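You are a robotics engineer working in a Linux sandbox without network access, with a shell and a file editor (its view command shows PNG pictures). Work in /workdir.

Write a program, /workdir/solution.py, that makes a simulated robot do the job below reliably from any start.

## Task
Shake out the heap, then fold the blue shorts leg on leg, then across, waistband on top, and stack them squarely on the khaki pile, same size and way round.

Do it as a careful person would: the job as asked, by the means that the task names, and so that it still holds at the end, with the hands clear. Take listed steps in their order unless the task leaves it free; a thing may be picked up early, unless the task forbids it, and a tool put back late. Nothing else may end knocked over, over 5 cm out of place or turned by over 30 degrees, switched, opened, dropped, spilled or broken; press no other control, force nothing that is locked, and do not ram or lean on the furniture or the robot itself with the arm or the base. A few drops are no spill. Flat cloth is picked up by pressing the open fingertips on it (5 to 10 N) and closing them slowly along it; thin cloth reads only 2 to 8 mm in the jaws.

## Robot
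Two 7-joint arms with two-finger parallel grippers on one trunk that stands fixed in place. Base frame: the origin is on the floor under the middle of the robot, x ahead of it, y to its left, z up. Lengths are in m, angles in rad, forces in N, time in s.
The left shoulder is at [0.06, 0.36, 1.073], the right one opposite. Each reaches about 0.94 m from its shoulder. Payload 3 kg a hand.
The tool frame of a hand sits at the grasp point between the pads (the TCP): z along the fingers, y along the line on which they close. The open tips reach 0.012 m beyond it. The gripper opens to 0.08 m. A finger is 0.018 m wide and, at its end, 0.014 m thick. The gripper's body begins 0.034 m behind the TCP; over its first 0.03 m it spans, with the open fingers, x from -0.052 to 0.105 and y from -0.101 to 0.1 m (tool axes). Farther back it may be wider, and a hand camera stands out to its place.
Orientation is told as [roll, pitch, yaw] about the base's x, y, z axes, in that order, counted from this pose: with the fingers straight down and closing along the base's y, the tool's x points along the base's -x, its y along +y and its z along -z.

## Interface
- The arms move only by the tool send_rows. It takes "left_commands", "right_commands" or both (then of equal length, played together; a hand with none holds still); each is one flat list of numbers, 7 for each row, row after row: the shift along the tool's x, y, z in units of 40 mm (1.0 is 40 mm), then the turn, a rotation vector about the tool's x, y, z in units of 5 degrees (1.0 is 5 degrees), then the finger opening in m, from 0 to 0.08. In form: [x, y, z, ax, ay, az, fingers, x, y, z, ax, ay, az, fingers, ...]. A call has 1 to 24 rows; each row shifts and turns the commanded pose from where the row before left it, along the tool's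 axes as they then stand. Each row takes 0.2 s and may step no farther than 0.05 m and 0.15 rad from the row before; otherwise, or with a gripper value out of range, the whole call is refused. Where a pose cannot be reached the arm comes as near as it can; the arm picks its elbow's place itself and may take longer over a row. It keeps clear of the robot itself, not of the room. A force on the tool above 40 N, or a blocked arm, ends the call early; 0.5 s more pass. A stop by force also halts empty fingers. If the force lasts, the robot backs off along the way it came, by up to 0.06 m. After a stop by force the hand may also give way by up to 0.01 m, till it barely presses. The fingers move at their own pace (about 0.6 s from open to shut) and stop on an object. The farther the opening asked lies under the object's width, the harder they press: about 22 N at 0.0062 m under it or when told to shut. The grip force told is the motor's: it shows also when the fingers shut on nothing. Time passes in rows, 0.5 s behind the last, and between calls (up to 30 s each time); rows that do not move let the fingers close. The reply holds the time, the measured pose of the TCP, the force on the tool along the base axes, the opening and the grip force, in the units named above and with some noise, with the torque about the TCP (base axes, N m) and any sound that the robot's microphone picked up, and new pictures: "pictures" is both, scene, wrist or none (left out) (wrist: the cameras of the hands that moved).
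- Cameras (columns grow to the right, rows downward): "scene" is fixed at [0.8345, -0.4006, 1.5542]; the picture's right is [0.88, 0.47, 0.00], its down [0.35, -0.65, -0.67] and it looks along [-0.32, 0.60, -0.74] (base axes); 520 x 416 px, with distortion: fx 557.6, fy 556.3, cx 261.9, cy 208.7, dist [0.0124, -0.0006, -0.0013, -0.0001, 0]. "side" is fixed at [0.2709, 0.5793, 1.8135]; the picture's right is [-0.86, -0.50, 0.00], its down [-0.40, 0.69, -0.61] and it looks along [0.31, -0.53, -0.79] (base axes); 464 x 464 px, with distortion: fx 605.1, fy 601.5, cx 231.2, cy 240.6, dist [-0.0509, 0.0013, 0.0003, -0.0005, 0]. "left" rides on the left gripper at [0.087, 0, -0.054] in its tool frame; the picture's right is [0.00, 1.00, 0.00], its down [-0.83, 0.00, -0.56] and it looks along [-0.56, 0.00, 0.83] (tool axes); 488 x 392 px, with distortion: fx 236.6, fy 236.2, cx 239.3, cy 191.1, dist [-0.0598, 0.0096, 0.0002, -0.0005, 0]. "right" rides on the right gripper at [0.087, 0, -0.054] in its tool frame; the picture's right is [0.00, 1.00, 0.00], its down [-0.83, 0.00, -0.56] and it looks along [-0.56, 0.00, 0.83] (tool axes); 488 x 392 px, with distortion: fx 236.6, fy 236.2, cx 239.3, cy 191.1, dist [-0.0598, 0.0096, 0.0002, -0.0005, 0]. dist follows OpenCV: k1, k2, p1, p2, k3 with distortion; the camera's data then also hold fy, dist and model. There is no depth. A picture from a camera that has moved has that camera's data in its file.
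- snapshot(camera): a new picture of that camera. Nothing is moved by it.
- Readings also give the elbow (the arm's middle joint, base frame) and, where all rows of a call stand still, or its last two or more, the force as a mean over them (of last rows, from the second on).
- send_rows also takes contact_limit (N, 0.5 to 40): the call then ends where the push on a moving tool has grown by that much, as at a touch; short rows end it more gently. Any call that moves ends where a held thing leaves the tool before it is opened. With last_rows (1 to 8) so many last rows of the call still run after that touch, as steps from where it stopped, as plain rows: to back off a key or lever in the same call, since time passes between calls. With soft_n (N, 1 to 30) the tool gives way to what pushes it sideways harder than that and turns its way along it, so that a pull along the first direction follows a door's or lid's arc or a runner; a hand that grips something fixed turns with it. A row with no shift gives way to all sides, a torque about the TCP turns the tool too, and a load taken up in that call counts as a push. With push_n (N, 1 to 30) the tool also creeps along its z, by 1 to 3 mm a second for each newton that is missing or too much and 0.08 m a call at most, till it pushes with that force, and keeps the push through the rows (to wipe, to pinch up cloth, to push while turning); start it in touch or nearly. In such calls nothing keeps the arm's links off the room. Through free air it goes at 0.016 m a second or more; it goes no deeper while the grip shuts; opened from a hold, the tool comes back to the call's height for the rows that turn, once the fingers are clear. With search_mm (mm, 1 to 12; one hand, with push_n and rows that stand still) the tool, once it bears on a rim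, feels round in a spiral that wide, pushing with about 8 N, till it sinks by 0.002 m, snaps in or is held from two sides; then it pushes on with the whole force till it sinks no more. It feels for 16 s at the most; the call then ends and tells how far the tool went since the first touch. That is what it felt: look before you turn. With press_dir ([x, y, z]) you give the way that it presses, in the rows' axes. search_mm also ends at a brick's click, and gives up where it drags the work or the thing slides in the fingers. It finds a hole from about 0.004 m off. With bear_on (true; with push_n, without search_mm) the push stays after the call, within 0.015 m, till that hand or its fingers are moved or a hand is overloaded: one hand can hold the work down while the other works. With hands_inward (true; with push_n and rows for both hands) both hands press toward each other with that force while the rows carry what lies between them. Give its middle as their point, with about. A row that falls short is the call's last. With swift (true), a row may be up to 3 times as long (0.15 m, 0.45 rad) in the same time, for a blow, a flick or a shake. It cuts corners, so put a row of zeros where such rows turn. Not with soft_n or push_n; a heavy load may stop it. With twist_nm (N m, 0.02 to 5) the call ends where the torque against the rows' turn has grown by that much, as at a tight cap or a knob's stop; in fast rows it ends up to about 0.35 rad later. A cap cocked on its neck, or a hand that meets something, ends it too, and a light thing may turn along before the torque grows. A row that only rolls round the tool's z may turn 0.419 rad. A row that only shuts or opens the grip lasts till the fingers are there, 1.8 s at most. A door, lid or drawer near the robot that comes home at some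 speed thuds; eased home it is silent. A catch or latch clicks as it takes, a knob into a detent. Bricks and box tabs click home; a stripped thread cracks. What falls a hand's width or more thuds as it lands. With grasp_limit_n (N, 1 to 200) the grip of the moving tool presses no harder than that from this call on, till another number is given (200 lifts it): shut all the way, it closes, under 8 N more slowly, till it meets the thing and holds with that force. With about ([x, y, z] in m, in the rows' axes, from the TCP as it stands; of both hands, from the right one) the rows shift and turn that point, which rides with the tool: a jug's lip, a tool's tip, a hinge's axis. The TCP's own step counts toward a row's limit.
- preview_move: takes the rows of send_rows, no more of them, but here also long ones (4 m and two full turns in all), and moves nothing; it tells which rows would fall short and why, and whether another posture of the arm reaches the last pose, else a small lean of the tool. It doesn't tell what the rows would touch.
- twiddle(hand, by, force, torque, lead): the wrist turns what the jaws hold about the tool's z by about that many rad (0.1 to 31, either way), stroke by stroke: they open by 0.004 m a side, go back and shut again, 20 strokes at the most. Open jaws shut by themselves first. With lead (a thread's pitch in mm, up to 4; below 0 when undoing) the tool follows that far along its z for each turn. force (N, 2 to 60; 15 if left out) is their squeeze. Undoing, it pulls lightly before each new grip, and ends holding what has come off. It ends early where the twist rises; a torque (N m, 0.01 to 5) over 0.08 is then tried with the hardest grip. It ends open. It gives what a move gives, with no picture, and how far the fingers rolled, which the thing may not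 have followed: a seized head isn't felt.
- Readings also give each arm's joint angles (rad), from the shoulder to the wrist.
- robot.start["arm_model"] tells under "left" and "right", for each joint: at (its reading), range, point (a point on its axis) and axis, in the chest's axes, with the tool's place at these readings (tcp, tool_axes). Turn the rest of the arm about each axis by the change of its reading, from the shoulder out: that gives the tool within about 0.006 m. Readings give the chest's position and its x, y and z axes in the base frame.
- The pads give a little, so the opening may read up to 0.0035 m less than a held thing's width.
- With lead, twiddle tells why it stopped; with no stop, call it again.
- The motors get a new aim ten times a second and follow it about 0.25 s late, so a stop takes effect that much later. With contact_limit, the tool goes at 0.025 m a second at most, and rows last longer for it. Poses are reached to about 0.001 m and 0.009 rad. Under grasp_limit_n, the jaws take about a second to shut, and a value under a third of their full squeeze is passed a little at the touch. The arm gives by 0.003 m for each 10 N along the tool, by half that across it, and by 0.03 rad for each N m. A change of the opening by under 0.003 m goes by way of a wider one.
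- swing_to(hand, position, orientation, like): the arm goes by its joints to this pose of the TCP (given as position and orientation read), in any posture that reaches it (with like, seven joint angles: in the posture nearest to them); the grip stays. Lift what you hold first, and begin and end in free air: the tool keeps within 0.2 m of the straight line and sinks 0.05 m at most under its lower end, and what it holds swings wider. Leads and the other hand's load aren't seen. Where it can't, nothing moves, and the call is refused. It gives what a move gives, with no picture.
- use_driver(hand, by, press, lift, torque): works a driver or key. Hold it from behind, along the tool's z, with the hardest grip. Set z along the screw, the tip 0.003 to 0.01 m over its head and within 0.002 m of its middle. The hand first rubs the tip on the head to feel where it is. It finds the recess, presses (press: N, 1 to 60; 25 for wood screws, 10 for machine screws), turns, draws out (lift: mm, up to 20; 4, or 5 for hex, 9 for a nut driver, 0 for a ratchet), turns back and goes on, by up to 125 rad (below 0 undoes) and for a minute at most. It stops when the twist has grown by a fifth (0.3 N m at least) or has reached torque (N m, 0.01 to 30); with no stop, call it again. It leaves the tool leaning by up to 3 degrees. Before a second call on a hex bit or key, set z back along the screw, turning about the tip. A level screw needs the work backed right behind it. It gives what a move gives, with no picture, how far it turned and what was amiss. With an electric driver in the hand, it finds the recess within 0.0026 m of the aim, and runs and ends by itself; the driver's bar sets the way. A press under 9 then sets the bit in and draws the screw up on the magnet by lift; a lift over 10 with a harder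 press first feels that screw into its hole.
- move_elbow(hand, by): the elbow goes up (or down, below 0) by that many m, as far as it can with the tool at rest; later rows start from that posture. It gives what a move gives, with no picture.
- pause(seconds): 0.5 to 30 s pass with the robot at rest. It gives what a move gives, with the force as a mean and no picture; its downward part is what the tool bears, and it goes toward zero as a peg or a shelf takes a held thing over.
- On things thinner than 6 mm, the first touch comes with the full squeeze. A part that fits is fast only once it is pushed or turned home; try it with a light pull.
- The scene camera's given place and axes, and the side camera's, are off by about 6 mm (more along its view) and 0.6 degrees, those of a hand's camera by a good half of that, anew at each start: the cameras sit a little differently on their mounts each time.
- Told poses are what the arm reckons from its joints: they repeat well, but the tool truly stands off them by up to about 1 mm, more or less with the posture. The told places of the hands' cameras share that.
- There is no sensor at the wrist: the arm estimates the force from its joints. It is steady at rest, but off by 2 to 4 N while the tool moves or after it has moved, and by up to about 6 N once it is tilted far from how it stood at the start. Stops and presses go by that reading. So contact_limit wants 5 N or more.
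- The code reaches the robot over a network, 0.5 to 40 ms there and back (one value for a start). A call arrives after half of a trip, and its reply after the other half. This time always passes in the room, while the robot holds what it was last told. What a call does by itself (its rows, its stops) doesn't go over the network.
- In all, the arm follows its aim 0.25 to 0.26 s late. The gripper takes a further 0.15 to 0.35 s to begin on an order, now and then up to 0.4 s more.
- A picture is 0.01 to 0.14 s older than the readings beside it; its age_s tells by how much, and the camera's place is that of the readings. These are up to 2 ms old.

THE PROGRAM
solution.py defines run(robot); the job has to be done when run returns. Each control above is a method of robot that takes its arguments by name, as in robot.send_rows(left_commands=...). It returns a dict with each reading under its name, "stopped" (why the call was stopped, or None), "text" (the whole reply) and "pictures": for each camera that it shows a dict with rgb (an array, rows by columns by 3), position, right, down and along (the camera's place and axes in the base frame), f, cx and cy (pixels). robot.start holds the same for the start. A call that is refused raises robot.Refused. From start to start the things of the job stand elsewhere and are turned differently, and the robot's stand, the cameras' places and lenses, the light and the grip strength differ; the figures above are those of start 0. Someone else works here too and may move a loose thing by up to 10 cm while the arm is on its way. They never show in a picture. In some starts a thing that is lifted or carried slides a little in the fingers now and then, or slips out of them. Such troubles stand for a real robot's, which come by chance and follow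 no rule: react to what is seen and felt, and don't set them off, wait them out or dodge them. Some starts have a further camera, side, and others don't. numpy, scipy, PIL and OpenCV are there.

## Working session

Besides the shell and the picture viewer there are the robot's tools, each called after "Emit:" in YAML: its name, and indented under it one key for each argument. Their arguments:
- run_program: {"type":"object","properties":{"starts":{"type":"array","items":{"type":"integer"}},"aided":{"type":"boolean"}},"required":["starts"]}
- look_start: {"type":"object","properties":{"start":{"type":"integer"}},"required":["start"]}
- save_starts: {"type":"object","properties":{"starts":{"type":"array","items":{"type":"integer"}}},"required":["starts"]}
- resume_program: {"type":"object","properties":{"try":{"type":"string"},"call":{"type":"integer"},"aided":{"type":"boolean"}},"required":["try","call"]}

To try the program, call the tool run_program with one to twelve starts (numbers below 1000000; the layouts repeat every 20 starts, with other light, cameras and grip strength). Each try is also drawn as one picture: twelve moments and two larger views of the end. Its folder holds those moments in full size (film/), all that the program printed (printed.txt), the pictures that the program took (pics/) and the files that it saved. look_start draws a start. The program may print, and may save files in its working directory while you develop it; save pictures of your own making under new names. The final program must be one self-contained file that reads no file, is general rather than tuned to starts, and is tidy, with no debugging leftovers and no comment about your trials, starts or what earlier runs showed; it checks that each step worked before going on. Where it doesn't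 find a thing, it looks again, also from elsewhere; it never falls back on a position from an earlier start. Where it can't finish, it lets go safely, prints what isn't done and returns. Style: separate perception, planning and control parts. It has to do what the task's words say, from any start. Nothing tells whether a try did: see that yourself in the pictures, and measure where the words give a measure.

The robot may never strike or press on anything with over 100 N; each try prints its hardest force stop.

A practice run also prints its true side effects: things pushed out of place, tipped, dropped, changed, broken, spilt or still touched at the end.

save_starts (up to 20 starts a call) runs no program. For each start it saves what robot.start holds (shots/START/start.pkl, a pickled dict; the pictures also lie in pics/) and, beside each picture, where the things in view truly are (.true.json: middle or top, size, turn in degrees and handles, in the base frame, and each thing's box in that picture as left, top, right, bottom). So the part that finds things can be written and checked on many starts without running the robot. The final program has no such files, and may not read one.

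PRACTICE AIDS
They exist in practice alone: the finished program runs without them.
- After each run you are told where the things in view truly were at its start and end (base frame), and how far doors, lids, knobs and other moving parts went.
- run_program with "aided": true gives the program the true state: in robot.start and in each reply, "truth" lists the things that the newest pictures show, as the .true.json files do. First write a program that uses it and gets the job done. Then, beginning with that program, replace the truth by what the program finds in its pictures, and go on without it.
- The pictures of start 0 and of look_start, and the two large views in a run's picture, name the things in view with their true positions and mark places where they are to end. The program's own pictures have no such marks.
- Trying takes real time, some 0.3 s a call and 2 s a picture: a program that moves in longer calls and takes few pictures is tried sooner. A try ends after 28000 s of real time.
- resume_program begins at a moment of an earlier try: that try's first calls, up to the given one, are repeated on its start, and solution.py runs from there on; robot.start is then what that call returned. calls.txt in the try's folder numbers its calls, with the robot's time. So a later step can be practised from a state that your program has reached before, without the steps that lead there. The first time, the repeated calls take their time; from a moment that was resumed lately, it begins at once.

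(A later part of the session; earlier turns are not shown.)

View /workdir/view/a.png

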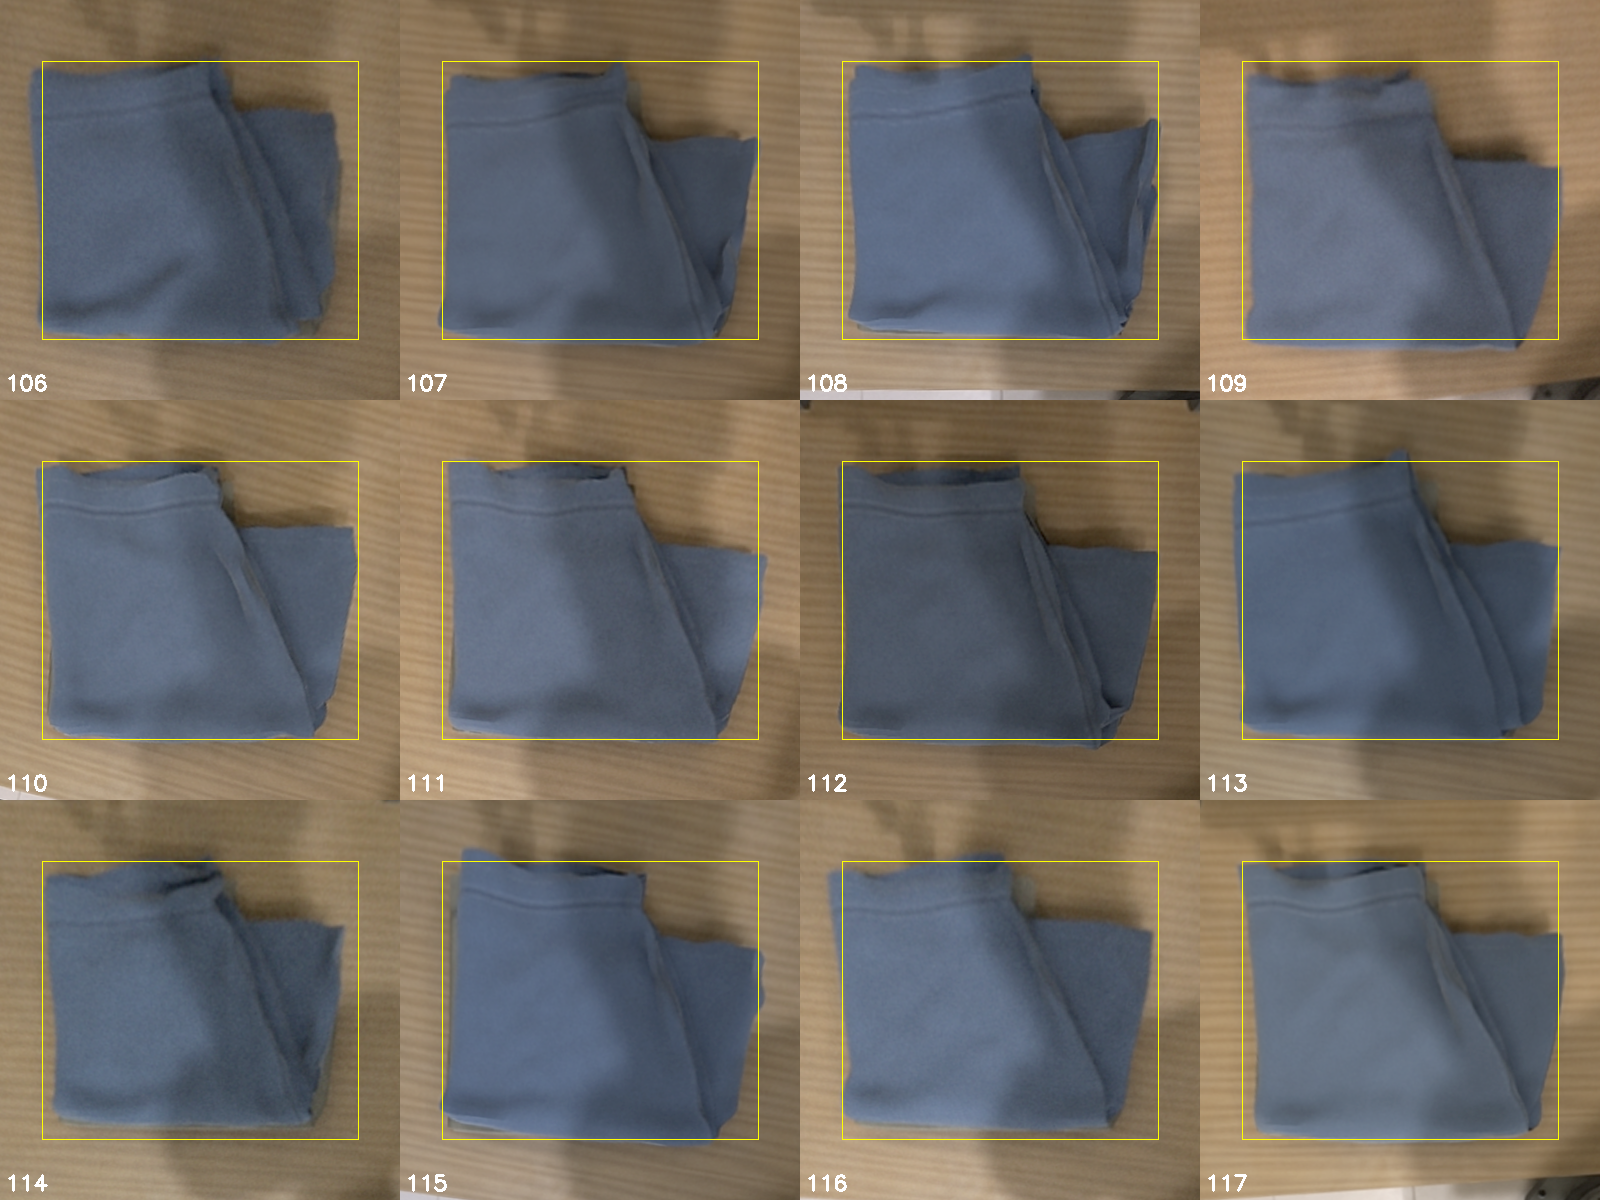

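View /workdir/runs/029_start115/film.png

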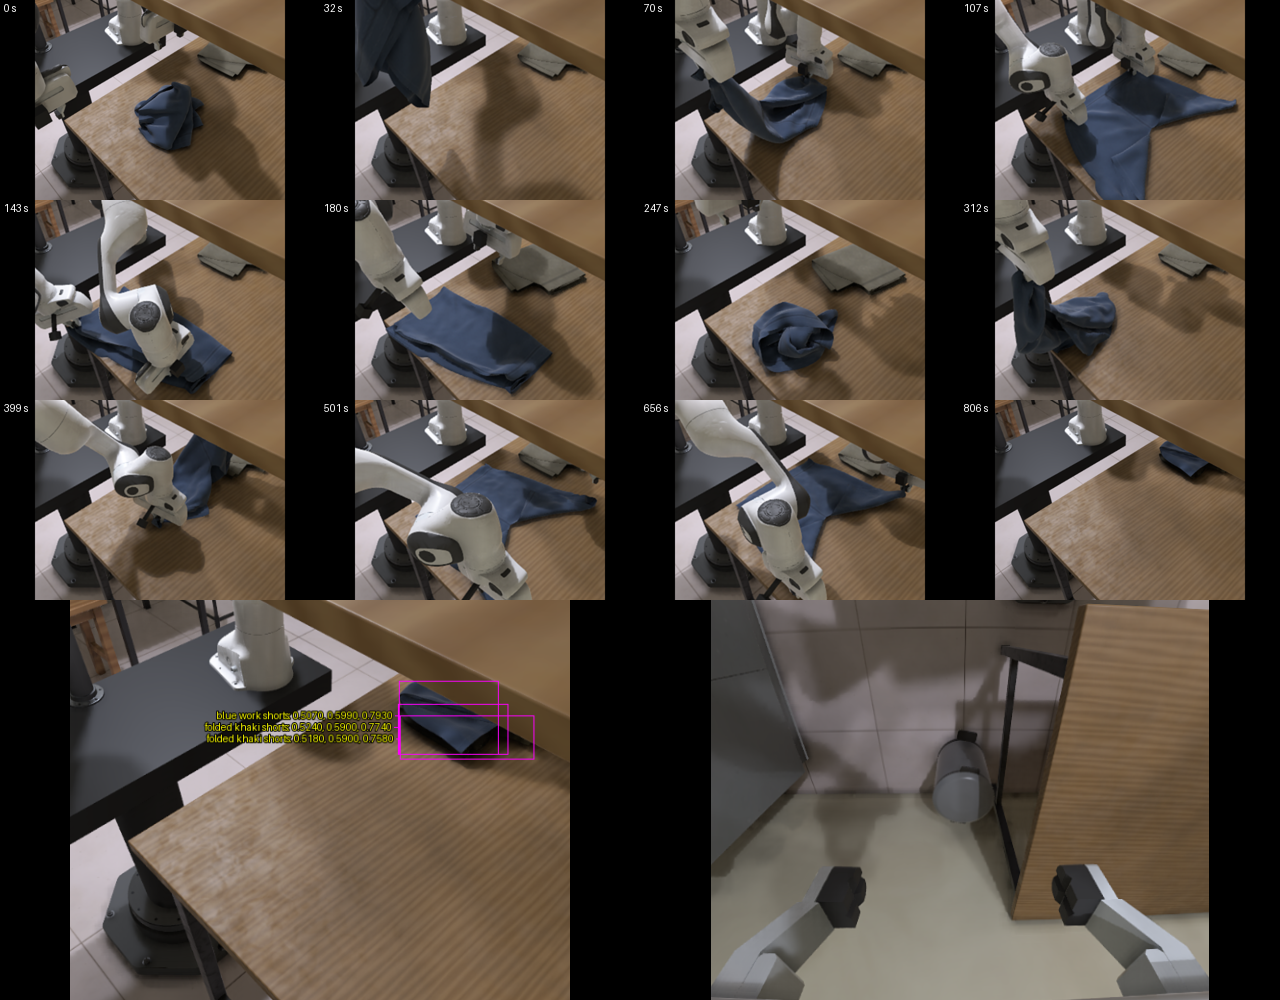

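```bash
cd /workdir; cmp solution.py pure_029.py && echo "final == tested build"; grep -nE "open\(|pickle|truth|harness|start[0-9]|trial|debug|TODO|import " solution.py; grep -n "^ *#" solution.py | grep -v "====" | cut -c1-140; wc -l solution.py
```

```text
final == tested build
10:import re
11:from contextlib import suppress
12:from dataclasses import dataclass
13:from enum import IntEnum
14:from typing import NamedTuple, Optional
16:import cv2
17:import numpy as np
18:from scipy.ndimage import map_coordinates
19:from scipy.optimize import least_squares
20:from scipy.spatial.transform import Rotation
42:# Outlines run counter-clockwise in the garment's own frame: x toward the waistband, y to the left.
43:# The flat and the halved shorts have their origin in the middle of the waistband.
59:# Geometry
128:# Perception
360:# Planning
368:# Leans in degrees, in the order of choice; below zero the camera's side dips toward the table.
370:# The way of a hand that trails the shorts over the table, as (x, y, z, lean).
417:# Shorts held by two tips hang down unevenly and have to stop swinging before they touch the table.
700:# Control
926:# The job
1009:    # Looking
1040:    # Shaking out
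1133:    # Folding
1157:    # Stacking
1220:    # Setbacks
1264 solution.py
```

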